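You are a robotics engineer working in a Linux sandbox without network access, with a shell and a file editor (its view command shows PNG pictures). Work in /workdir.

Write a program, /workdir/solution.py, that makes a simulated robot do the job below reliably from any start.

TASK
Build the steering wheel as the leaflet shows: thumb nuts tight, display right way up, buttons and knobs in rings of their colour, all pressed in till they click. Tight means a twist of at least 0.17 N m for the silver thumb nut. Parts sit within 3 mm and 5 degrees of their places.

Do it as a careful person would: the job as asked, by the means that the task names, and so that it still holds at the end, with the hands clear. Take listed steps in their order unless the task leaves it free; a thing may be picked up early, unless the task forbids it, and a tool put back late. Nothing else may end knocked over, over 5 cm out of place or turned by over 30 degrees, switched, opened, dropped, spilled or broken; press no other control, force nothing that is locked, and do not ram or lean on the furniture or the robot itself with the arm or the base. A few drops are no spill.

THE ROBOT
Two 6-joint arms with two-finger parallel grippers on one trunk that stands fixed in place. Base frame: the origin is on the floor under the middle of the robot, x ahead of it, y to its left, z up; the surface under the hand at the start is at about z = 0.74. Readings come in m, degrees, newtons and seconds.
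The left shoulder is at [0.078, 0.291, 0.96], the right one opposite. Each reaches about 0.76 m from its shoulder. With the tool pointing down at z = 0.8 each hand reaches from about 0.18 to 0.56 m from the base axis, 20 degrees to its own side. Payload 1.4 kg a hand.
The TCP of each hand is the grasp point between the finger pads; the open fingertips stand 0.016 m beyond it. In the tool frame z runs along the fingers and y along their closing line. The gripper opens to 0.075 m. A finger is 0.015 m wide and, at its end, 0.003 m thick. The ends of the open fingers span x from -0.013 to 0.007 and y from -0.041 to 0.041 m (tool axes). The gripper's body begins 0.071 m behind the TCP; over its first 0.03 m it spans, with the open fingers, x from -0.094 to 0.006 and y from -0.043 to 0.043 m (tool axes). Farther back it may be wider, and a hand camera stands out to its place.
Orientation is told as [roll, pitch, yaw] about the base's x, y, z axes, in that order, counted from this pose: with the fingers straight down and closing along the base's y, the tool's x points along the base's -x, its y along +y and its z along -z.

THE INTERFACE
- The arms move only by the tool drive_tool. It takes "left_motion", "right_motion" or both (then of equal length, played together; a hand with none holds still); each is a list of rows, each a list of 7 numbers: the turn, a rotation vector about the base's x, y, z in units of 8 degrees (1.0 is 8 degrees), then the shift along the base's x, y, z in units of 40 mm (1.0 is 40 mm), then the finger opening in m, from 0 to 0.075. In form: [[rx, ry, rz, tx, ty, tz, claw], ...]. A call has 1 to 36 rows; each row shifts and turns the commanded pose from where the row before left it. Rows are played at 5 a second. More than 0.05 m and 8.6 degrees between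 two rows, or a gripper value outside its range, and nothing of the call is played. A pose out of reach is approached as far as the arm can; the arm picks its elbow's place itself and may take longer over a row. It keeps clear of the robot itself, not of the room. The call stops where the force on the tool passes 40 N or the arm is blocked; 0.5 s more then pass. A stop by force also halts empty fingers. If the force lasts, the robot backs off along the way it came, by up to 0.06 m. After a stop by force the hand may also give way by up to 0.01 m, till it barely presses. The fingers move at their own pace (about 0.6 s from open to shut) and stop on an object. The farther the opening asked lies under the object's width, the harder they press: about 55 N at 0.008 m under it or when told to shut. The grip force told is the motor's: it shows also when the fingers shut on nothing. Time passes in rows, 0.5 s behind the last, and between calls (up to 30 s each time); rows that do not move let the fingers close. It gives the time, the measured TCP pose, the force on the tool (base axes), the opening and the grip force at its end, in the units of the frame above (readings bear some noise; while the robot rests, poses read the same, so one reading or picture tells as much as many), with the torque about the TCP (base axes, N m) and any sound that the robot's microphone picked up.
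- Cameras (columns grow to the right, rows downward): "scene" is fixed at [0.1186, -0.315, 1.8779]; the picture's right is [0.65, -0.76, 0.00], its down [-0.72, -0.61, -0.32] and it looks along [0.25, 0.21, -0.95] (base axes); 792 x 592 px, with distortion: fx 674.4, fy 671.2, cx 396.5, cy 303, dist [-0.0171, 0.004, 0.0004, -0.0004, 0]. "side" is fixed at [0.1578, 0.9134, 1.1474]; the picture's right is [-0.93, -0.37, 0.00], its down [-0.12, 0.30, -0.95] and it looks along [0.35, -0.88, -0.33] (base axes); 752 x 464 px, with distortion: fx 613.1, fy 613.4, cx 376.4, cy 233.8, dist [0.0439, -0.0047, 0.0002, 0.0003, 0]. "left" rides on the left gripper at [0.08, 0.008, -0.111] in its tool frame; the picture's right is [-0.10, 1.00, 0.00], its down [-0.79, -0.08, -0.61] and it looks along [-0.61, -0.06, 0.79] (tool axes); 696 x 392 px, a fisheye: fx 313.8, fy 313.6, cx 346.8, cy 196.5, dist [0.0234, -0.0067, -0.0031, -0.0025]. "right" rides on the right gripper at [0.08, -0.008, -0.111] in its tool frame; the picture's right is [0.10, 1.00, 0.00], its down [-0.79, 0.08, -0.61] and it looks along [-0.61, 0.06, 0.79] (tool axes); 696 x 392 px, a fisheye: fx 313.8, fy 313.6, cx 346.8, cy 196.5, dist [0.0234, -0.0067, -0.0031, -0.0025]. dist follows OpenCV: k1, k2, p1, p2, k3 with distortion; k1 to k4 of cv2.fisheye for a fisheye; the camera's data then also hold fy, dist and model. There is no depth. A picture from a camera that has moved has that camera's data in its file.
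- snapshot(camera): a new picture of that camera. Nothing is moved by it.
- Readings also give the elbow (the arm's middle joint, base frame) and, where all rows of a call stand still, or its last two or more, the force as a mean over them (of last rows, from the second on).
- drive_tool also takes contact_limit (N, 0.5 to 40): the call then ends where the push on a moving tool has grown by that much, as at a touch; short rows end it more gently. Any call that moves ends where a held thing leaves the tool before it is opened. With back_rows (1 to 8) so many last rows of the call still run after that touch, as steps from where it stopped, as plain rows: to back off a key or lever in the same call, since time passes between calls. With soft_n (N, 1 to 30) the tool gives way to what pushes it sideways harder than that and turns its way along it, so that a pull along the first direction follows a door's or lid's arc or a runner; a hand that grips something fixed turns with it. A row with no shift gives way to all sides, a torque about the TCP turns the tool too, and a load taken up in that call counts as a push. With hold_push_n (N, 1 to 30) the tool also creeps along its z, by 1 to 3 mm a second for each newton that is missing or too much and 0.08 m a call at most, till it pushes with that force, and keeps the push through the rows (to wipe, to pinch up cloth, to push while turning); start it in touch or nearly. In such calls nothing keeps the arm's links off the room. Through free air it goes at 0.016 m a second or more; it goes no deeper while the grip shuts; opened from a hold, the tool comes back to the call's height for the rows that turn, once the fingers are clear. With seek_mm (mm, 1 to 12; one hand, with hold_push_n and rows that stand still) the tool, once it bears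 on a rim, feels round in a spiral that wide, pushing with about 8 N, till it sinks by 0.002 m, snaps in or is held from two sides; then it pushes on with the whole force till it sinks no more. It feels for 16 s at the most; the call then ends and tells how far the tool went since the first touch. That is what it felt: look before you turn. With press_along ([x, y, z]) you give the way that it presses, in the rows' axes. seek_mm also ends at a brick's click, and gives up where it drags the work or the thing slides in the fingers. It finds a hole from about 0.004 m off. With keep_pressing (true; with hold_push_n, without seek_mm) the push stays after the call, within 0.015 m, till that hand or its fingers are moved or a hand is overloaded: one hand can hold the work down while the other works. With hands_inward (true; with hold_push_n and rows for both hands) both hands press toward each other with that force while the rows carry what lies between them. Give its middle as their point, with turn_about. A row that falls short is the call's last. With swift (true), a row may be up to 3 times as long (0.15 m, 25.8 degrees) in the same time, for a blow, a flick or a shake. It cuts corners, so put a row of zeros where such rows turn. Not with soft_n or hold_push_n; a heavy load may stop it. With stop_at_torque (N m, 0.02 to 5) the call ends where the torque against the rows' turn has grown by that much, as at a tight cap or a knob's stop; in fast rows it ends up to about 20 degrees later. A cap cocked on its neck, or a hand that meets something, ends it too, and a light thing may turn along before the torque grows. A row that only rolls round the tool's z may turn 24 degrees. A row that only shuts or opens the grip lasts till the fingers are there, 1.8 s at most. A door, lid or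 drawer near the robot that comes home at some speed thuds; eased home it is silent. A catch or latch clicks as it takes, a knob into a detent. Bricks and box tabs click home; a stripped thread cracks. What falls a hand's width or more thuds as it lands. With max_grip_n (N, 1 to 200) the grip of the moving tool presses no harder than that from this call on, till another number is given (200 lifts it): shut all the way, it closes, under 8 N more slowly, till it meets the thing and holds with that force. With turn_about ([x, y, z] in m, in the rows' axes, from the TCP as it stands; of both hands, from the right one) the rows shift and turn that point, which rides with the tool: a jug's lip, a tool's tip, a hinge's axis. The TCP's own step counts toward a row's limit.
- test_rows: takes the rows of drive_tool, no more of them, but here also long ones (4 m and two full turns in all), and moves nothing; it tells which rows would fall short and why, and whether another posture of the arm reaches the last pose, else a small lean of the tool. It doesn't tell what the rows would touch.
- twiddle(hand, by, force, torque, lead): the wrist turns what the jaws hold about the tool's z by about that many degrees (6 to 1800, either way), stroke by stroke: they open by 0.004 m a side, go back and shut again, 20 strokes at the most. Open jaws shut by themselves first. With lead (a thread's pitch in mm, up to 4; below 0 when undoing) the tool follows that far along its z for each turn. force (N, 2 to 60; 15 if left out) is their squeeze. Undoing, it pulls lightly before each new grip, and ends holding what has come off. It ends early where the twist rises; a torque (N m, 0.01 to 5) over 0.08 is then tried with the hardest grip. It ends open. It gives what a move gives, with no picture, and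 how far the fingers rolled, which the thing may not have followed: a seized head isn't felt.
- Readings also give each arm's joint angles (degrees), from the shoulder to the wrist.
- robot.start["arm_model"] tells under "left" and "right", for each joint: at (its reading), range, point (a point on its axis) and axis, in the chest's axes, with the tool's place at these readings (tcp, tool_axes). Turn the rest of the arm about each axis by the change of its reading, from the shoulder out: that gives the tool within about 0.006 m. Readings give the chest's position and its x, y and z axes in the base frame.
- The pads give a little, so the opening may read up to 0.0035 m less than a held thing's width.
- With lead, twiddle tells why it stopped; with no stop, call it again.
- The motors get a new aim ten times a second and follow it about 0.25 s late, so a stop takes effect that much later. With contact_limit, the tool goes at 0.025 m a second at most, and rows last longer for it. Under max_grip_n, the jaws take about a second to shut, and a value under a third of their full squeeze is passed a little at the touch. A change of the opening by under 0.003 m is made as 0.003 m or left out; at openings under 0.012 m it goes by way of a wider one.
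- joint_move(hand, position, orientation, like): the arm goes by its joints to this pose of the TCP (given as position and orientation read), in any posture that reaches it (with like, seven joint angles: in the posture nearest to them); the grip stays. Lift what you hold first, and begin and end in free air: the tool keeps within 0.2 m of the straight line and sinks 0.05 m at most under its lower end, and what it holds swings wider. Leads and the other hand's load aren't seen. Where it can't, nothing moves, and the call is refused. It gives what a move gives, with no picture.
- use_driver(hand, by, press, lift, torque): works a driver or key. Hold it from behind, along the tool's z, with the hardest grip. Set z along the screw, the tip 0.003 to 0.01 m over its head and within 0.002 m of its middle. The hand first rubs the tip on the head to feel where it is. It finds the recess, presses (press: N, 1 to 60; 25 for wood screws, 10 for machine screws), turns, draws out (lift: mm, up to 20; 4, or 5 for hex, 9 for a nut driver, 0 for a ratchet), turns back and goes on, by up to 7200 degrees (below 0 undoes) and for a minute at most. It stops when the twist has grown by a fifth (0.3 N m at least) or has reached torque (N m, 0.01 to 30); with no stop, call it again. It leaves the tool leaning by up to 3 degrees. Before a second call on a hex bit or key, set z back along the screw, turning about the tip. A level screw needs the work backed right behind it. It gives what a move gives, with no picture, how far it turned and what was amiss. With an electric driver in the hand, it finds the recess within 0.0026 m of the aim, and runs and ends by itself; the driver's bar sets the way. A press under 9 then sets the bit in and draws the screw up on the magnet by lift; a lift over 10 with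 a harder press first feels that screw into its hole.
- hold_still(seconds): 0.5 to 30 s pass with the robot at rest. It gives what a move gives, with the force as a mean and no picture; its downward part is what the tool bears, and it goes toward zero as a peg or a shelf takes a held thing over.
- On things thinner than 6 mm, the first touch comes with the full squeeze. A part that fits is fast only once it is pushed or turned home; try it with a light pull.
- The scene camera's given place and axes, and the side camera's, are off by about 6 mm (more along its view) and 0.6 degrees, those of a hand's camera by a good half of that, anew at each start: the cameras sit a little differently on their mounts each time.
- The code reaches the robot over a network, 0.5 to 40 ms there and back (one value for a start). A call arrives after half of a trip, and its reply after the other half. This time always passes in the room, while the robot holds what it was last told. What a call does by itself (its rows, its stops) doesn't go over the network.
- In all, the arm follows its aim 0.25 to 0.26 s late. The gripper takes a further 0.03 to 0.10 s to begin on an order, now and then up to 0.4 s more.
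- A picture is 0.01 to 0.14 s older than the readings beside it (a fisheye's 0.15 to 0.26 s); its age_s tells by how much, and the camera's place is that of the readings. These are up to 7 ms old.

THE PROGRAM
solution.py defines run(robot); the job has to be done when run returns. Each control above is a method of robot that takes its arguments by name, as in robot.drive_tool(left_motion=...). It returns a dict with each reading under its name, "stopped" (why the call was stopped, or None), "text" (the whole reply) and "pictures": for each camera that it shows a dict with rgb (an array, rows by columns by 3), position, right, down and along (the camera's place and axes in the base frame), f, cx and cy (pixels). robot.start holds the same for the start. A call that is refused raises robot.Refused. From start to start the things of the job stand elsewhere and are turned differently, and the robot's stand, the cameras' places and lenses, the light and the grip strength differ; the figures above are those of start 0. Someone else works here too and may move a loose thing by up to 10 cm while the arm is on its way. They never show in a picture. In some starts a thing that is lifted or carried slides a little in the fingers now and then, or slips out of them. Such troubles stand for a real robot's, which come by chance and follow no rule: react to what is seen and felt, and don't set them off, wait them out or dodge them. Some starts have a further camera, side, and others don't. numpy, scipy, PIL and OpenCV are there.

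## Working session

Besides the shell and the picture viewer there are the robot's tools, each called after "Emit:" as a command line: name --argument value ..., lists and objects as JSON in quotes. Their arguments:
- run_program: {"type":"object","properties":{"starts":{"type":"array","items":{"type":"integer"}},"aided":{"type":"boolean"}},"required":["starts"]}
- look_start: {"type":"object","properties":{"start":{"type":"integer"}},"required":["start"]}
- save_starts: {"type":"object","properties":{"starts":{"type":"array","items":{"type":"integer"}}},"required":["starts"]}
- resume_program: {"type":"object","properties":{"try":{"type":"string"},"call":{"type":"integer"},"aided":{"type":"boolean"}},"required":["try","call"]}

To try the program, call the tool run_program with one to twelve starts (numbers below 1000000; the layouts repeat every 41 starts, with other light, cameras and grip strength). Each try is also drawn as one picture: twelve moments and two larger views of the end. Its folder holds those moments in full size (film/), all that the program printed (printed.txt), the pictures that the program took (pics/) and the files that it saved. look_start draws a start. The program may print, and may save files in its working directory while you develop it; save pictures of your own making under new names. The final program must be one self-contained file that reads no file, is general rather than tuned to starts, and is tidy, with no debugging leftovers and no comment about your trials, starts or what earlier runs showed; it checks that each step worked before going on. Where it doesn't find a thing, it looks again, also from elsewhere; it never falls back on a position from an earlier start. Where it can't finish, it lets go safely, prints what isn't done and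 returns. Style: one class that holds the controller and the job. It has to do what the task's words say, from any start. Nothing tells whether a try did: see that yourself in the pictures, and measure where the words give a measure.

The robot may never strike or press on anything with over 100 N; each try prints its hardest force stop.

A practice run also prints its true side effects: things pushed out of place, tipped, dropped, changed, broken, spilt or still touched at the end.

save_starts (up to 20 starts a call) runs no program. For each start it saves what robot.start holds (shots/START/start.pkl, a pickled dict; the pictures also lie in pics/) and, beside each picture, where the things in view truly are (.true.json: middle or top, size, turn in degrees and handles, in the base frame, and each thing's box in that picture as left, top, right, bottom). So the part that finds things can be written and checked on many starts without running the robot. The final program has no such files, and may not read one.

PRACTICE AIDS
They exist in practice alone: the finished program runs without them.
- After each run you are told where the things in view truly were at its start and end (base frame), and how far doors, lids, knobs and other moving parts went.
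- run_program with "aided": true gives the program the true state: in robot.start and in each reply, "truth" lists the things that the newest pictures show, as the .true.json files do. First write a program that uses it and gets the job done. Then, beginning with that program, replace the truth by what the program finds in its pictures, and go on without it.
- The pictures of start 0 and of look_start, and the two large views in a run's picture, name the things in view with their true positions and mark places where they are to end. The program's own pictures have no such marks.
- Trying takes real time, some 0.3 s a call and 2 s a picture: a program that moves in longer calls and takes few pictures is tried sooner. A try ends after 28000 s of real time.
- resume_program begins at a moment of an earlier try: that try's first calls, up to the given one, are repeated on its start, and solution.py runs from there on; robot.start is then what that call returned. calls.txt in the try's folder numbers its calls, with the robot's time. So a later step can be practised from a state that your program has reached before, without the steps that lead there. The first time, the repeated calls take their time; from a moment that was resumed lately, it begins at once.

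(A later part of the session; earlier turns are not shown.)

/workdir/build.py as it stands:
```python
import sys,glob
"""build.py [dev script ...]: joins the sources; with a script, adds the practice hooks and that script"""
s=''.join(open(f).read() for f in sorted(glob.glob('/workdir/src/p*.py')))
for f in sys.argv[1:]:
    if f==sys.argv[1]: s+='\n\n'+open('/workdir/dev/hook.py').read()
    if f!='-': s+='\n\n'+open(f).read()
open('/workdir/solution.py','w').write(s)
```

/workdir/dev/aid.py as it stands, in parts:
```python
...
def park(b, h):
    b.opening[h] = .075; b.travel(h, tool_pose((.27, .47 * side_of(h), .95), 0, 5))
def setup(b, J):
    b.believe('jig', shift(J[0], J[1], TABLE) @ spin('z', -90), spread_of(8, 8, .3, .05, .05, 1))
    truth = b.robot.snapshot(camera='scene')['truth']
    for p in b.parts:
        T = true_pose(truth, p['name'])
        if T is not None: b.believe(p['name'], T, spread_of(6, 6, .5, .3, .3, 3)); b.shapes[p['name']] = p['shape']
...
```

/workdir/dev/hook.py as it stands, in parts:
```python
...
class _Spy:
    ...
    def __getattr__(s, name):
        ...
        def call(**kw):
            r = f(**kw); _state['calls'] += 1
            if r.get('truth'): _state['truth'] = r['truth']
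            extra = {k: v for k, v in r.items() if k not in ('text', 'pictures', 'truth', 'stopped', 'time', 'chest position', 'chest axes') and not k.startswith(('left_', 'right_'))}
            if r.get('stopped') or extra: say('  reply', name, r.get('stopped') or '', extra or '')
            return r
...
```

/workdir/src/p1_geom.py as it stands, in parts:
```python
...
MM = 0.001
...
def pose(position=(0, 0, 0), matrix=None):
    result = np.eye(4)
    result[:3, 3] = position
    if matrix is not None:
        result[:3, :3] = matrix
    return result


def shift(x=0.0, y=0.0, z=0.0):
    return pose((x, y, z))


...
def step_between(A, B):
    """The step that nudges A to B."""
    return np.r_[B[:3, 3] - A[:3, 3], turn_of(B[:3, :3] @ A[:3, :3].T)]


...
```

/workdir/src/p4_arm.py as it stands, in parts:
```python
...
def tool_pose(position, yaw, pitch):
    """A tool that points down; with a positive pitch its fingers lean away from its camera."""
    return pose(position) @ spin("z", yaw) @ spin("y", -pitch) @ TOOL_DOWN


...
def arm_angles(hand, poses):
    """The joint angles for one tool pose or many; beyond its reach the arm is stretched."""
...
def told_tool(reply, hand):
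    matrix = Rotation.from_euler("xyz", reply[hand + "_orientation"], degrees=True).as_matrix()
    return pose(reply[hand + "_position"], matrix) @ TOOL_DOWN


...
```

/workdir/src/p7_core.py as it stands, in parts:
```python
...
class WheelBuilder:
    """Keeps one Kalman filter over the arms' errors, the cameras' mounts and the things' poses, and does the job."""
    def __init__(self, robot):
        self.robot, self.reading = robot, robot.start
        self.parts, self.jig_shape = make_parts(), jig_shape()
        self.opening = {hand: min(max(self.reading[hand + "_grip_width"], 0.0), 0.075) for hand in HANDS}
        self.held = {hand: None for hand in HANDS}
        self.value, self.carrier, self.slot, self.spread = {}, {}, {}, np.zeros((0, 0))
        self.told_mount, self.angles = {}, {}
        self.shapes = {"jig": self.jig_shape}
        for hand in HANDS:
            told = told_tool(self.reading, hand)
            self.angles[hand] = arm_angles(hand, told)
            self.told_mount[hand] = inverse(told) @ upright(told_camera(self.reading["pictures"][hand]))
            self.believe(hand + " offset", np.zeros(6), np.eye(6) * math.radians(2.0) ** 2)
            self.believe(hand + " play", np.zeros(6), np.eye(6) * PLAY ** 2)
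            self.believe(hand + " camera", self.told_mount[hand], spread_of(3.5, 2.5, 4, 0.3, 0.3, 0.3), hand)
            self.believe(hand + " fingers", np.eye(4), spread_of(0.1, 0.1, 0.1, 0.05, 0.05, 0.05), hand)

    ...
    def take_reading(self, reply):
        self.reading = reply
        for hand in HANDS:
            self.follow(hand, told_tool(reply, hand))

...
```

```bash
cd /workdir; sed -i "s/and not k.startswith(('left_', 'right_'))}/and not k.startswith(('left_', 'right_', 'left joints', 'right joints', 'taken', 'stopped in'))}/; s/say('  reply', name, r.get('stopped') or '', extra or '')/say('  reply', name, (r.get('stopped') or '').replace('the force on the tool changed by as much as was asked; the commanded pose now lies on the row\\\\'s line, as far along as the tool got', 'TOUCH'), extra or '')/" dev/hook.py; cat > dev/e2.py <<'E'
def run(robot):
    b = WheelBuilder(robot); h = 'right'; park(b, 'left')
    cmd = told_tool(robot.start, h)
    def go(T, rest=2, pace=.6, tag=''):
        nonlocal cmd
        s = step_between(cmd, T); row = np.r_[np.degrees(s[3:]) / 8, s[:3] / .04]; n = max(math.ceil(max(np.linalg.norm(row[:3]), np.linalg.norm(row[3:])) / pace), 1)
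        b.take_reading(b.robot.drive_tool(right_motion=[(row / n).tolist() + [.075]] * n + [[0] * 6 + [.075]] * rest)); cmd = T; rep(tag)
    def rep(tag):
        M = told_tool(b.reading, h); print(tag.ljust(8), 'cmd', (cmd[:3, 3] - A[:3, 3]) * 1e3, 'got', (M[:3, 3] - A[:3, 3]) * 1e3, 'dq', np.array2string(np.degrees(arm_angles(h, M) - arm_angles(h, cmd)), precision=2), 'F', b.reading[h + '_contact_force'], 't', b.reading['time'])
    A = tool_pose((.49, -.05, .88), 35, 15)
    go(A, 0, 1, 'big')
    for i in range(4): b.take_reading(b.robot.hold_still(seconds=.5 if i < 3 else 3)); rep('hold')
    for i in range(2): go(A, 1, tag='zero')
    for ax in range(3):
        for d in (1, 2, 3, 6, 5, 4, 3, 0):
            go(pose(np.eye(3)[ax] * d * MM) @ A, 0, tag='xyz'[ax])
    for i in range(2):
        go(shift(z=.02) @ A, 0, tag='up'); go(A, 0, tag='down'); go(A, 0, tag='zero')
    for i in range(2):
        go(shift(z=.02) @ A, 0, .1, tag='slowup'); go(A, 0, .1, tag='slowdn'); go(A, 0, tag='zero')
E
python build.py dev/aid.py dev/e2.py
```

```text
(no output)
```

Emit:
run_program --starts '[0]' --aided true

```text
start 0: the program crashed; ended at 0 s after 0 calls; force stops 0; side effects: none; picture: runs/010_start0/film.png
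truly, at the start (base frame, m): shift paddle bar middle [0.327, 0.292, 0.764], turned -74.0 degrees; wheel spacer middle [0.337, -0.379, 0.747], turned -5.0 degrees; steering wheel plate middle [0.522, 0.268, 0.764], turned -104.0 degrees; clamp plate middle [0.229, -0.356, 0.744], turned -53.0 degrees; silver thumb nut middle [0.353, 0.045, 0.746], turned 146.0 degrees; silver thumb nut middle [0.361, -0.024, 0.746], turned -61.0 degrees; silver thumb nut middle [0.375, -0.159, 0.746], turned -78.0 degrees; red push button middle [0.213, -0.041, 0.749], turned 163.0 degrees; yellow push button middle [0.338, 0.093, 0.749], turned -95.0 degrees; white push button middle [0.343, -0.082, 0.749], turned -3.0 degrees; green push button middle [0.252, -0.003, 0.749], turned 5.0 degrees; orange push button middle [0.35, -0.272, 0.749], turned 16.0 degrees; blue push button middle [0.288, -0.021, 0.758], turned -90.0 degrees; purple rotary knob middle [0.46, -0.385, 0.755], turned -90.0 degrees; gold rotary knob middle [0.536, -0.503, 0.751], turned -2.0 degrees; dash display middle [0.527, -0.415, 0.756], turned -90.0 degrees
truly, at the end (base frame, m): shift paddle bar middle [0.327, 0.292, 0.764], turned -74.0 degrees; wheel spacer middle [0.337, -0.379, 0.747], turned -5.0 degrees; steering wheel plate middle [0.522, 0.268, 0.764], turned -104.0 degrees; clamp plate middle [0.229, -0.356, 0.744], turned -53.0 degrees; silver thumb nut middle [0.353, 0.045, 0.746], turned 146.0 degrees; silver thumb nut middle [0.361, -0.024, 0.746], turned -61.0 degrees; silver thumb nut middle [0.375, -0.159, 0.746], turned -78.0 degrees; red push button middle [0.213, -0.041, 0.749], turned 163.0 degrees; yellow push button middle [0.338, 0.093, 0.749], turned -95.0 degrees; white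 push button middle [0.343, -0.082, 0.749], turned -3.0 degrees; green push button middle [0.252, -0.003, 0.749], turned 5.0 degrees; orange push button middle [0.35, -0.272, 0.749], turned 16.0 degrees; blue push button middle [0.288, -0.021, 0.758], turned -90.0 degrees; purple rotary knob middle [0.46, -0.385, 0.755], turned -90.0 degrees; gold rotary knob middle [0.536, -0.503, 0.751], turned -2.0 degrees; dash display middle [0.527, -0.415, 0.756], turned -90.0 degrees
Traceback (most recent call last):
  File "solution.py", line 948, in run
    b = WheelBuilder(robot); h = 'right'; park(b, 'left')
                                          ~~~~^^^^^^^^^^^
  File "solution.py", line 925, in park
    b.opening[h] = .075; b.travel(h, tool_pose((.27, .47 * side_of(h), .95), 0, 5))
                         ~~~~~~~~^^^^^^^^^^^^^^^^^^^^^^^^^^^^^^^^^^^^^^^^^^^^^^^^^^
  File "solution.py", line 796, in travel
    boxes, ends, error = self.obstacles(), (self.tool(hand), T), self.joint_error(hand)
                         ~~~~~~~~~~~~~~^^
  File "solution.py", line 787, in obstacles
    if name not in but and self.carrier[name] is None:
                           ~~~~~~~~~~~~^^^^^^
KeyError: 'jig'
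```

```bash
cd /workdir; sed -i 's/self.shapes = {"jig": self.jig_shape}/self.shapes = {}/' src/p7_core.py; sed -i "s/^    truth = b.robot.snapshot/    b.shapes['jig'] = b.jig_shape; truth = b.robot.snapshot/" dev/aid.py; python build.py dev/aid.py dev/e2.py
```

```text
(no output)
```

Emit:
run_program --starts '[0]' --aided true

```text
start 0: the program ran to its end; ended at 44 s after 44 calls; force stops 0; side effects: none; picture: runs/011_start0/film.png
truly, at the start (base frame, m): shift paddle bar middle [0.327, 0.292, 0.764], turned -74.0 degrees; wheel spacer middle [0.337, -0.379, 0.747], turned -5.0 degrees; steering wheel plate middle [0.522, 0.268, 0.764], turned -104.0 degrees; clamp plate middle [0.229, -0.356, 0.744], turned -53.0 degrees; silver thumb nut middle [0.353, 0.045, 0.746], turned 146.0 degrees; silver thumb nut middle [0.361, -0.024, 0.746], turned -61.0 degrees; silver thumb nut middle [0.375, -0.159, 0.746], turned -78.0 degrees; red push button middle [0.213, -0.041, 0.749], turned 163.0 degrees; yellow push button middle [0.338, 0.093, 0.749], turned -95.0 degrees; white push button middle [0.343, -0.082, 0.749], turned -3.0 degrees; green push button middle [0.252, -0.003, 0.749], turned 5.0 degrees; orange push button middle [0.35, -0.272, 0.749], turned 16.0 degrees; blue push button middle [0.288, -0.021, 0.758], turned -90.0 degrees; purple rotary knob middle [0.46, -0.385, 0.755], turned -90.0 degrees; gold rotary knob middle [0.536, -0.503, 0.751], turned -2.0 degrees; dash display middle [0.527, -0.415, 0.756], turned -90.0 degrees
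truly, at the end (base frame, m): shift paddle bar middle [0.327, 0.292, 0.764], turned -74.0 degrees; wheel spacer middle [0.337, -0.379, 0.747], turned -5.0 degrees; steering wheel plate middle [0.522, 0.268, 0.764], turned -104.0 degrees; clamp plate middle [0.229, -0.356, 0.744], turned -53.0 degrees; silver thumb nut middle [0.353, 0.045, 0.746], turned 146.0 degrees; silver thumb nut middle [0.361, -0.024, 0.746], turned -61.0 degrees; silver thumb nut middle [0.375, -0.159, 0.746], turned -78.0 degrees; red push button middle [0.213, -0.041, 0.749], turned 163.0 degrees; yellow push button middle [0.338, 0.093, 0.749], turned -95.0 degrees; white push button middle [0.343, -0.082, 0.749], turned -3.0 degrees; green push button middle [0.252, -0.003, 0.749], turned 5.0 degrees; orange push button middle [0.35, -0.272, 0.749], turned 16.0 degrees; blue push button middle [0.288, -0.021, 0.758], turned -90.0 degrees; purple rotary knob middle [0.46, -0.385, 0.755], turned -90.0 degrees; gold rotary knob middle [0.536, -0.503, 0.751], turned -2.0 degrees; dash display middle [0.527, -0.415, 0.756], turned -90.0 degrees
1.3, 0.6, 1.2] t 24.1
y        cmd [0. 3. 0.] got [-0.9  2.1 -2.2] dq [ 0.04 -0.    0.49 -0.2  -0.18 -0.16] F [2.8, 2.2, 1.1] t 24.9
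y        cmd [0. 0. 0.] got [-2.2 -0.9 -3.2] dq [ 0.09  0.21  0.3   0.18 -0.18  0.07] F [3.6, 2.2, 0.9] t 25.6
z        cmd [0. 0. 1.] got [-2.2 -1.7 -1.9] dq [ 0.01 -0.08  0.75 -0.09 -0.18  0.09] F [2.9, 2.4, 1.0] t 26.3
z        cmd [0. 0. 2.] got [-0.9 -0.8 -0.6] dq [ 0.05  0.01  0.55 -0.28 -0.26  0.14] F [-0.2, -0.4, -1.4] t 27.0
z        cmd [0. 0. 3.] got [-0.6 -1.  -0.3] dq [ 0.01 -0.08  0.88 -0.62 -0.24  0.1 ] F [0.3, 0.7, -0.7] t 27.7
z        cmd [0. 0. 6.] got [ 1.3 -0.5  2.8] dq [-0.07 -0.17  1.06 -1.21 -0.18  0.04] F [-0.7, -0.3, -1.2] t 28.4
z        cmd [0. 0. 5.] got [ 1.1 -0.6  2.9] dq [-0.06 -0.1   0.67 -0.79 -0.19  0.04] F [-1.4, -1.5, -1.0] t 29.1
z        cmd [0. 0. 4.] got [ 0.8 -0.7  2.7] dq [-0.06 -0.2   0.68 -0.69 -0.19  0.05] F [2.6, 1.7, 0.1] t 29.9
z        cmd [0. 0. 3.] got [ 0.6 -0.4  2.3] dq [-0.01 -0.06  0.28 -0.34 -0.21  0.09] F [0.7, 0.5, -0.4] t 30.6
z        cmd [0. 0. 0.] got [-1.5 -1.1 -0.4] dq [ 0.02 -0.06  0.18  0.27 -0.16  0.11] F [1.8, 1.1, 0.2] t 31.3
up       cmd [ 0.  0. 20.] got [ 3.3  0.7 17.4] dq [-0.05 -0.5   1.58 -2.11 -0.23  0.07] F [-1.0, -1.1, -0.8] t 32.0
down     cmd [0. 0. 0.] got [-5.3 -4.  -3.5] dq [-0.02 -0.22  1.1   0.5  -0.26  0.15] F [2.9, 1.0, 0.1] t 32.7
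zero     cmd [0. 0. 0.] got [-2.2 -2.5 -3.6] dq [-0.07 -0.2   1.14 -0.35 -0.18  0.11] F [2.3, 1.3, 0.4] t 33.4
up       cmd [ 0.  0. 20.] got [ 3.6  0.9 17.1] dq [-0.05 -0.37  1.42 -2.07 -0.23  0.07] F [-0.2, -0.5, -0.1] t 34.1
down     cmd [0. 0. 0.] got [-4.6 -3.5 -2.6] dq [-0.01 -0.22  0.91  0.5  -0.22  0.06] F [2.6, 1.9, 0.3] t 34.8
zero     cmd [0. 0. 0.] got [-2.5 -2.2 -2.9] dq [-0.02 -0.24  1.06 -0.22 -0.17  0.06] F [2.8, 1.0, 0.2] t 35.6
slowup   cmd [ 0.  0. 20.] got [ 1.3  0.2 19.1] dq [-0.01 -0.55  1.26 -1.32 -0.18  0.1 ] F [-1.9, -0.4, -1.3] t 37.3
slowdn   cmd [0. 0. 0.] got [-1.1 -1.   1.6] dq [ 0.   -0.22  0.03  0.39 -0.14  0.1 ] F [0.3, 0.2, 0.2] t 39.0
zero     cmd [0. 0. 0.] got [-0.6 -0.8  1.5] dq [ 0.02 -0.34  0.28  0.04 -0.23  0.12] F [-0.4, 1.1, 0.5] t 39.7
slowup   cmd [ 0.  0. 20.] got [ 2.1  1.4 21.2] dq [ 0.06 -0.49  0.7  -1.12 -0.14  0.08] F [-3.5, -1.5, -0.4] t 41.4
slowdn   cmd [0. 0. 0.] got [-1.6 -1.7  0.4] dq [-0.03 -0.34  0.51  0.12 -0.14  0.06] F [1.1, 0.1, 0.0] t 43.1
zero     cmd [0. 0. 0.] got [-1.3 -1.4  0.5] dq [-0.03 -0.35  0.5   0.04 -0.14  0.07] F [1.5, 0.6, 0.3] t 43.8
```

```bash
cd /workdir; cat runs/011_start0/printed.txt | head -28
```

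```text
big      cmd [0. 0. 0.] got [-2.7 -1.2  2.2] dq [ 0.08 -0.59  0.55  0.31 -0.5   1.42] F [-2.4, -1.2, -0.9] t 5.8
hold     cmd [0. 0. 0.] got [-1.  -0.9  1.7] dq [ 0.04 -0.19 -0.05  0.42 -0.33  0.42] F [-2.7, -1.9, 0.4] t 6.8
hold     cmd [0. 0. 0.] got [-1.  -0.9  1.7] dq [ 0.04 -0.33  0.21  0.2  -0.32  0.42] F [-3.1, -0.7, -0.2] t 7.8
hold     cmd [0. 0. 0.] got [-0.9 -0.9  1.7] dq [ 0.03 -0.31  0.16  0.22 -0.32  0.42] F [-2.9, -0.9, -0.6] t 8.8
hold     cmd [0. 0. 0.] got [-0.7 -0.8  1.6] dq [ 0.03 -0.23  0.05  0.26 -0.32  0.41] F [-1.1, -1.3, -0.1] t 12.3
zero     cmd [0. 0. 0.] got [-0.7 -0.8  1.6] dq [ 0.03 -0.23  0.05  0.26 -0.32  0.41] F [-1.8, -0.6, -0.4] t 13.2
zero     cmd [0. 0. 0.] got [-0.6 -0.8  1.6] dq [ 0.02 -0.2  -0.01  0.28 -0.32  0.41] F [-1.9, -1.0, 0.1] t 14.2
x        cmd [1. 0. 0.] got [-0.6 -0.8  1.6] dq [ 0.08 -0.5   0.53  0.04 -0.33  0.46] F [-1.4, -1.0, -0.5] t 14.9
x        cmd [2. 0. 0.] got [1.  0.2 1.9] dq [ 0.14 -0.59  0.66 -0.29 -0.32  0.53] F [-3.0, -0.9, 0.0] t 15.6
x        cmd [3. 0. 0.] got [3.4 1.  2.1] dq [ 0.13 -0.47  0.43 -0.48 -0.27  0.43] F [-2.7, -1.2, -0.8] t 16.3
x        cmd [6. 0. 0.] got [8.2 1.4 2. ] dq [ 0.09 -0.47  0.49 -0.95 -0.33  0.39] F [-3.0, -1.8, 0.0] t 17.0
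x        cmd [5. 0. 0.] got [6.3 0.5 0.7] dq [ 0.03 -0.29  0.42 -0.65 -0.24  0.33] F [1.4, 0.7, -0.1] t 17.7
x        cmd [4. 0. 0.] got [ 4.1 -0.9 -2. ] dq [-0.03 -0.01  0.46 -0.38 -0.28  0.26] F [1.9, 1.5, 0.6] t 18.4
x        cmd [3. 0. 0.] got [ 2.6 -1.2 -2.5] dq [-0.02  0.24  0.11  0.03 -0.3   0.26] F [3.5, 3.0, 0.1] t 19.2
x        cmd [0. 0. 0.] got [-1.2 -1.9 -2.5] dq [-0.07  0.33 -0.08  0.44 -0.19  0.11] F [3.7, 1.9, 1.0] t 19.9
y        cmd [0. 1. 0.] got [-1.2 -1.3 -2.4] dq [-0.11  0.12  0.29  0.18 -0.15 -0.02] F [1.0, 1.1, -0.4] t 20.6
y        cmd [0. 2. 0.] got [-0.2  0.6 -1.1] dq [-0.06 -0.03  0.29 -0.08 -0.2  -0.06] F [-1.4, -1.0, -0.9] t 21.3
y        cmd [0. 3. 0.] got [-0.2  0.7 -1.1] dq [-0.14 -0.19  0.58 -0.2  -0.18 -0.14] F [-2.1, -0.7, -0.4] t 22.0
y        cmd [0. 6. 0.] got [2.5 5.5 2.2] dq [-0.12 -0.41  0.3  -0.61 -0.14 -0.39] F [-2.7, -1.9, 0.7] t 22.7
y        cmd [0. 5. 0.] got [1.8 5.1 1.8] dq [-0.04 -0.2  -0.   -0.31 -0.07 -0.32] F [0.3, 0.9, 1.3] t 23.4
y        cmd [0. 4. 0.] got [1.9 4.1 1.4] dq [-0.05 -0.17  0.04 -0.37 -0.1  -0.23] F [1.3, 0.6, 1.2] t 24.1
y        cmd [0. 3. 0.] got [-0.9  2.1 -2.2] dq [ 0.04 -0.    0.49 -0.2  -0.18 -0.16] F [2.8, 2.2, 1.1] t 24.9
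y        cmd [0. 0. 0.] got [-2.2 -0.9 -3.2] dq [ 0.09  0.21  0.3   0.18 -0.18  0.07] F [3.6, 2.2, 0.9] t 25.6
z        cmd [0. 0. 1.] got [-2.2 -1.7 -1.9] dq [ 0.01 -0.08  0.75 -0.09 -0.18  0.09] F [2.9, 2.4, 1.0] t 26.3
z        cmd [0. 0. 2.] got [-0.9 -0.8 -0.6] dq [ 0.05  0.01  0.55 -0.28 -0.26  0.14] F [-0.2, -0.4, -1.4] t 27.0
z        cmd [0. 0. 3.] got [-0.6 -1.  -0.3] dq [ 0.01 -0.08  0.88 -0.62 -0.24  0.1 ] F [0.3, 0.7, -0.7] t 27.7
z        cmd [0. 0. 6.] got [ 1.3 -0.5  2.8] dq [-0.07 -0.17  1.06 -1.21 -0.18  0.04] F [-0.7, -0.3, -1.2] t 28.4
z        cmd [0. 0. 5.] got [ 1.1 -0.6  2.9] dq [-0.06 -0.1   0.67 -0.79 -0.19  0.04] F [-1.4, -1.5, -1.0] t 29.1
```

```bash
cd /workdir && ls && wc -l src/* dev/* && cat src/p1_geom.py src/p2_prims.py
```

```text
build.py
dev
pics
runs
shots
solution.py
src
start0
v
     70 src/p1_geom.py
     62 src/p2_prims.py
    169 src/p3_vision.py
    115 src/p4_arm.py
    179 src/p5_parts.py
    219 src/p7_core.py
     45 src/p8_job.py
      0 dev/__pycache__
     37 dev/aid.py
   1499 dev/cal.pkl
     28 dev/cal1.py
     41 dev/cal2.py
     26 dev/cam.py
     59 dev/core.py
     51 dev/e1.py
     20 dev/e2.py
     27 dev/ex.py
     16 dev/g1.py
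     20 dev/g2.py
     44 dev/hook.py
     20 dev/j1.py
     49 dev/jig.pkl
     55 dev/jig3.pkl
      7 dev/jigs.pkl
     32 dev/kin.py
     16 dev/kin0.py
     26 dev/lb.py
     27 dev/lf.py
     25 dev/lg.py
     21 dev/lj.py
     14 dev/lj2.py
     37 dev/lj3.py
     34 dev/ls.py
     29 dev/lw.py
     34 dev/lw2.py
      8 dev/m2.py
     15 dev/mont.py
     12 dev/r1.py
      8 dev/s2.py
     12 dev/sheet.py
     16 dev/tab.py
      2 dev/wheel.pkl
     10 dev/z1.py
   3236 totalwc: dev/__pycache__: Is a directory
```

```bash
cd /workdir && cat src/p3_vision.py src/p4_arm.py
```

```text
# ---------------------------------------------------------------- pictures

def to_pixels(picture, points):
    """Pixels of points that are given in the camera's frame."""
    x, y, z = np.moveaxis(np.asarray(points, float), -1, 0)
    k = picture.get("dist", np.zeros(5))
    if picture.get("model") == "fisheye":
        radius = np.hypot(x, y) + 1e-12
        angle = np.minimum(np.arctan2(radius, z), 1.45)
        a2 = angle * angle
        scale = angle * (1 + a2 * (k[0] + a2 * (k[1] + a2 * (k[2] + a2 * k[3])))) / radius
        u, v = x * scale, y * scale
    else:
        a, b = x / np.maximum(z, 1e-3), y / np.maximum(z, 1e-3)
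        r2 = np.minimum(a * a + b * b, 2.0)
        scale = 1 + r2 * (k[0] + r2 * (k[1] + r2 * k[4]))
        u = a * scale + 2 * k[2] * a * b + k[3] * (r2 + 2 * a * a)
        v = b * scale + k[2] * (r2 + 2 * b * b) + 2 * k[3] * a * b
    return np.stack([picture["f"] * u + picture["cx"], picture.get("fy", picture["f"]) * v + picture["cy"]], -1)


def told_camera(picture):
    return pose(picture["position"], np.array([picture["right"], picture["down"], picture["along"]], float).T)


def in_picture(picture, pixels, border=3):
    rows, columns = picture["rgb"].shape[:2]
    u, v = pixels[..., 0], pixels[..., 1]
    inside = (u > border) & (v > border) & (u < columns - 1 - border) & (v < rows - 1 - border)
    if picture.get("model") == "fisheye":
        inside &= np.hypot(u - picture["cx"], v - picture["cy"]) < 0.485 * columns - border
    return inside


def sample(image, pixels):
    flat = pixels.reshape(pixels.shape[0], -1, 2).astype(np.float32)
    values = cv2.remap(image, flat[..., 0], flat[..., 1], cv2.INTER_LINEAR, borderMode=cv2.BORDER_REPLICATE)
    return values.reshape(pixels.shape[:-1] + image.shape[2:])


def along_loop(loop, spacing):
    """Evenly spaced points on a closed polygon, and their directions."""
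    edges = np.roll(loop, -1, axis=0) - loop
    lengths = np.linalg.norm(edges, axis=1)
    ends = np.cumsum(lengths)
    count = max(int(ends[-1] / spacing), 8)
    run = (np.arange(count) + 0.5) * ends[-1] / count
    which = np.searchsorted(ends, run)
    directions = edges[which] / lengths[which, None]
    return loop[which] + directions * (run - ends[which] + lengths[which])[:, None], directions


def hidden(eye, points, planes, margin):
    """Which points lie behind the convex solid with these planes, grown by margin."""
    room = margin - planes[:, :3] @ eye - planes[:, 3]
    slope = (points - eye) @ planes[:, :3].T
    with np.errstate(divide="ignore", invalid="ignore"):
        crossing = room / slope
    enter = np.where(slope < 0, crossing, 0.0).max(1)
    leave = np.where(slope >= 0, crossing, np.inf).min(1)
    distance = np.linalg.norm(points - eye, axis=1)
    return (enter < leave) & (enter < 1 - 2.5 * max(margin, 0) / distance)


def visible_edges(shape, eye):
    """Points on the edges of a shape that an eye (in its frame) sees: place, direction and contrast."""
    found = []
    for feature in shape:
        kind, corners = feature["kind"], feature["points"]
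        if feature["contrast"] is None:
            continue
        spacing = np.linalg.norm(corners.mean(0) - eye) * feature["spacing"]
        if kind == "solid":
            look = unit(corners.mean(0) - eye)
            across = unit(np.cross(look, np.eye(3)[np.argmin(abs(look))]))
            rays = corners - eye
            flat = np.stack([rays @ across, rays @ np.cross(across, look)], 1) / np.maximum(rays @ look, 1e-3)[:, None]
            points, directions = along_loop(corners[ConvexHull(flat).vertices], spacing)
        else:
            points, directions = along_loop(corners, spacing)
            if np.cross(corners, np.roll(corners, -1, axis=0)).sum(0) @ (eye - corners.mean(0)) < 0:
                continue
            if kind == "wall":
                facing = np.einsum("ij,ij->i", np.cross(directions, UP), eye - points) > 0
                points = points - np.outer(facing * feature["depth"], UP)
        keep = np.ones(len(points), bool)
        for other in shape:
            if other["kind"] == "solid" and other is not feature:
                keep &= ~hidden(eye, points, other["planes"], -0.4 * MM)
        found.append((points[keep], directions[keep], np.broadcast_to(feature["contrast"], (keep.sum(), 2, 3))))
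    if not found:
        return np.zeros((0, 3)), np.zeros((0, 3)), np.zeros((0, 2, 3))
    return tuple(np.concatenate(column) for column in zip(*found))


def edge_table(view, shape, T, screens, reach):
    """Searches across each visible edge of a shape at pose T for steps of the expected contrast.

    Gives how each edge point moves across its edge with the pose (pixels), and the offsets and
    weights of the steps that were found.
    """
    picture, to_camera = view["picture"], inverse(view["camera"])
    eye = view["camera"][:3, 3]
    points, directions, contrast = visible_edges(shape, carry(inverse(T), eye))
    points, directions = carry(T, points), directions @ T[:3, :3].T
    pixels = to_pixels(picture, carry(to_camera, points))
    keep = in_picture(picture, pixels, 4)
    for planes in itertools.chain(view["screens"], screens):
        keep &= ~hidden(eye, points, planes, 1.2 * MM)
    points, directions, contrast, pixels = points[keep], directions[keep], contrast[keep], pixels[keep]
    if len(points) < 6:
        return None
    rate = np.stack([to_pixels(picture, carry(to_camera, points + 1e-5 * axis)) - pixels for axis in np.eye(3)], 2) / 1e-5
    tangent = unit(np.einsum("ijk,ik->ij", rate, directions))
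    outward = np.stack([-tangent[:, 1], tangent[:, 0]], 1)
    push = np.einsum("ij,ijk->ik", outward, rate)
    jacobian = np.hstack([push, np.cross(points - T[:3, 3], push)])
    run = np.arange(-reach - 2, reach + 3)
    spots = pixels[:, None] + run[None, :, None] * outward[:, None]
    colours = sum(sample(view["image"], spots + side * tangent[:, None]) for side in (-1.2, 0, 1.2)) / 3
    steepness = np.linalg.norm(colours[:, 2:] - colours[:, :-2], axis=2)
    before, here, after = steepness[:, :-2], steepness[:, 1:-1], steepness[:, 2:]
    peak = (here > before) & (here >= after) & in_picture(picture, spots[:, 2:-2], 2)
    offsets = run[2:-2] + np.clip(0.5 * (before - after) / np.minimum(before - 2 * here + after, -1e-9), -0.5, 0.5)
    logs = np.log(colours + 0.04)
    strength = np.einsum("ijk,ilk->ijl", logs[:, :-4] - logs[:, 4:], contrast).max(2)
    weights = peak * np.clip(1.4 * strength - 0.4, 0, 1)
    return {"jacobian": jacobian, "offsets": offsets, "weights": weights, "points": points,
            "pixels": pixels, "outward": outward, "keep": keep}


def settle_edges(table, prior, lag, widths):
    """The pose step that lays the edges on their likeliest steps, in ever narrower windows."""
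    jacobian, step = table["jacobian"], np.zeros(6)
    for width in widths:
        misses = table["offsets"] - (jacobian @ step)[:, None]
        belief = table["weights"] * np.exp(-0.5 * (misses / width) ** 2)
        total = belief.sum(1)
        trust = total / (total + 0.15)
        aims = (belief * table["offsets"]).sum(1) / (total + 1e-9)
        weight = trust / max(width, 1.0) ** 2
        information = jacobian.T @ (jacobian * weight[:, None])
        step = np.linalg.solve(information + prior, jacobian.T @ (weight * aims) + prior @ lag)
    return step, information, trust


def fit_shape(view, shape, T, spread, screens=(), reach=8, start=None):
    """Fits a shape to a picture; T is where it is expected, and spread the covariance of that.

    Gives the pose, what the picture tells of it, and the share of the edge points that were found.
    """
    prior = np.linalg.inv(spread)
    fitted = T if start is None else start
    for span in (reach, max(reach // 2, 3), 3):
        table = edge_table(view, shape, fitted, screens, span)
        if table is None:
            return {"pose": T, "information": np.zeros((6, 6)), "share": 0.0, "count": 0}
        widths = np.geomspace(max(span / 2.5, 0.8), 0.8, 6)
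        step, information, trust = settle_edges(table, prior, step_between(fitted, T), widths)
        fitted = nudge(fitted, step)
    return {"pose": fitted, "information": information, "share": float(trust.mean() / 0.85), "count": len(trust)}


def make_view(picture, camera, screens=()):
    """A picture with its camera's pose and the solids that stand in its way."""
    image = np.asarray(picture["rgb"], np.float32) / 255
    return {"picture": picture, "camera": camera, "screens": list(screens), "image": cv2.GaussianBlur(image, (0, 0), 0.6)}


# ---------------------------------------------------------------- the arms

TOOL_DOWN = np.diag([-1.0, 1.0, -1.0, 1.0])
UPPER_ARM, FOREARM, FOREARM_BEND = 0.264, math.hypot(0.245, 0.06), math.atan2(0.06, 0.245)
LINKS = (((0, 0, 0), 2), ((0.02, 0, 0), 1), ((0, 0, UPPER_ARM), 1), ((0.245, 0, 0.06), 1), ((0.074, 0, 0), 2), ((0, 0, 0), 0))
WRIST_TO_TOOL = pose((0.1663, 0, -0.044), [[0, 0, 1], [0, 1, 0], [-1, 0, 0]])
LOWEST_ANGLES = np.radians([-100, -80, -70, -84, -80, -114])
HIGHEST_ANGLES = np.radians([100, 110, 62, 84, 80, 114])
PAD = np.array([0.0, 0.0, 9 * MM])


def side_of(hand):
    return 1.0 if hand == "left" else -1.0


def other(hand):
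    return HANDS[hand == "left"]


def shoulder_of(hand):
    return np.array([0.06, 0.3 * side_of(hand), 0.96])


def tool_pose(position, yaw, pitch):
    """A tool that points down; with a positive pitch its fingers lean away from its camera."""
    return pose(position) @ spin("z", yaw) @ spin("y", -pitch) @ TOOL_DOWN


def arm_pose(hand, angles):
    """The tool's pose at these joint angles, and a point and the direction of each joint's axis."""
    T, axes = pose(shoulder_of(hand)), []
    for (offset, axis), angle in zip(LINKS, angles):
        T = T @ pose(offset, turn(np.eye(3)[axis] * angle))
        axes.append((T[:3, 3], T[:3, axis]))
    return T @ WRIST_TO_TOOL, axes


def arm_angles(hand, poses):
    """The joint angles for one tool pose or many; beyond its reach the arm is stretched."""
    wrist = poses @ inverse(WRIST_TO_TOOL)
    x, y, z = np.moveaxis(wrist[..., :3, 3] - shoulder_of(hand), -1, 0)
    swing = np.arctan2(y, x)
    cos, sin = np.cos(swing)[..., None], np.sin(swing)[..., None]
    out = cos * wrist[..., 0, :3] + sin * wrist[..., 1, :3]
    across = cos * wrist[..., 1, :3] - sin * wrist[..., 0, :3]
    up = wrist[..., 2, :3]
    lean, dip = np.arcsin(np.clip(across[..., 0], -1, 1)), np.arctan2(-up[..., 0], out[..., 0])
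    roll = np.arctan2(-across[..., 2], across[..., 1])
    far, high = np.hypot(x, y) - 0.02 - 0.074 * np.cos(dip), z + 0.074 * np.sin(dip)
    bend = np.arccos(np.clip((far ** 2 + high ** 2 - UPPER_ARM ** 2 - FOREARM ** 2) / (2 * UPPER_ARM * FOREARM), -1, 1))
    lift = np.arctan2(far, high) - np.arctan2(FOREARM * np.sin(bend), UPPER_ARM + FOREARM * np.cos(bend))
    elbow = bend + FOREARM_BEND - math.pi / 2
    return np.stack([swing, lift, elbow, dip - lift - elbow, lean, roll], -1)


def joint_room(angles):
    """Degrees to the nearest limit of a joint."""
    return np.degrees(np.minimum(angles - LOWEST_ANGLES, HIGHEST_ANGLES - angles).min(-1))


def told_tool(reply, hand):
    matrix = Rotation.from_euler("xyz", reply[hand + "_orientation"], degrees=True).as_matrix()
    return pose(reply[hand + "_position"], matrix) @ TOOL_DOWN


def finger_edges(opening):
    """The outlines of the fingers as their own camera sees them."""
    outline = np.array([(7, 22.1, -48), (7, 18, -38), (7, 11.2, -22), (7, 6.7, -10), (7, 4.65, 3), (7, 2.8, 13), (7, 1.2, 14.7),
                        (4.5, 0, 15.5), (-5.8, 0, 13), (-17.4, 0.1, 0), (-36.1, 1.4, -20)]) * MM + (0, opening / 2, 0)
    return [{"kind": "mark", "points": points, "contrast": (-0.7, -0.7, 0), "spacing": 0.008}
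            for points in (outline, outline[::-1] * (1, -1, 1))]


def gripper_solids(opening):
    finger = np.array([(7, 0, 16), (-4, 0, 16), (7, 2.5, 16), (-4, 2.5, 16), (7, 0, -62), (7, 28, -62), (-75, 0, -62), (-75, 26, -62)])
    finger = finger + (0, opening / 2 / MM, 0)
    return [solid(finger), solid(finger * (1, -1, 1)), prism(rectangle(-94, 12, -70, 70), -90, -56)]


def gripper_points(opening):
    """Points on the fingers, and points on the gripper's body, its camera and the wrist."""
    half = opening / 2 / MM
    sections = ((16, -4, 3), (8, -10, 4), (0, -17, 5), (-10, -26, 7), (-22, -38, 11), (-38, -58, 18), (-55, -90, 28))
    fingers = [(x, side * (half + y), z) for z, back, thick in sections for side in (1, -1)
               for x, y in ((7, 0), (7, thick), ((7 + back) / 2, thick), (back, 0), (back, thick / 2))]
    body = [(x, y, -62) for x in (-94, -40, 12) for y in (-45, -15, 15, 45)]
    body += [(x, y, z) for x in (-94, 12) for y in (-45, 0, 45) for z in (-100, -190)]
    body += [(x, y, z) for x in (70, 103) for y in (-22, 0, 22) for z in (-104, -137)] + [(40, 0, -125)]
    return np.array(fingers) * MM, np.array(body) * MM


def box_around(points, yaw=0.0):
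    """The planes of an upright eight-sided box around these points."""
    angles = np.radians(yaw + 45 * np.arange(8))
    normals = np.concatenate([np.stack([np.cos(angles), np.sin(angles), np.zeros(8)], 1), [UP, -UP]])
    return {"planes": np.column_stack([normals, -(points @ normals.T).max(0)]), "middle": points.mean(0),
            "size": np.linalg.norm(points - points.mean(0), axis=1).max()}


def clearance(poses, points, boxes, enough=0.05):
    """For each of many poses, how far these points that ride on it stay off the boxes."""
    gaps = np.full(len(poses), enough)
    extent = np.linalg.norm(points, axis=1).max()
    for box in boxes:
        near = np.linalg.norm(poses[:, :3, 3] - box["middle"], axis=1) < box["size"] + extent + enough
        planes = (box["planes"] @ poses[near]).astype(np.float32)
        heights = planes[..., :3] @ points.T.astype(np.float32) + planes[..., 3:]
        gaps[near] = np.minimum(gaps[near], heights.max(1).min(1))
    return gaps


def lowest(poses, points):
    return (poses[:, 2, :3] @ points.T).min(1) + poses[:, 2, 3]
```

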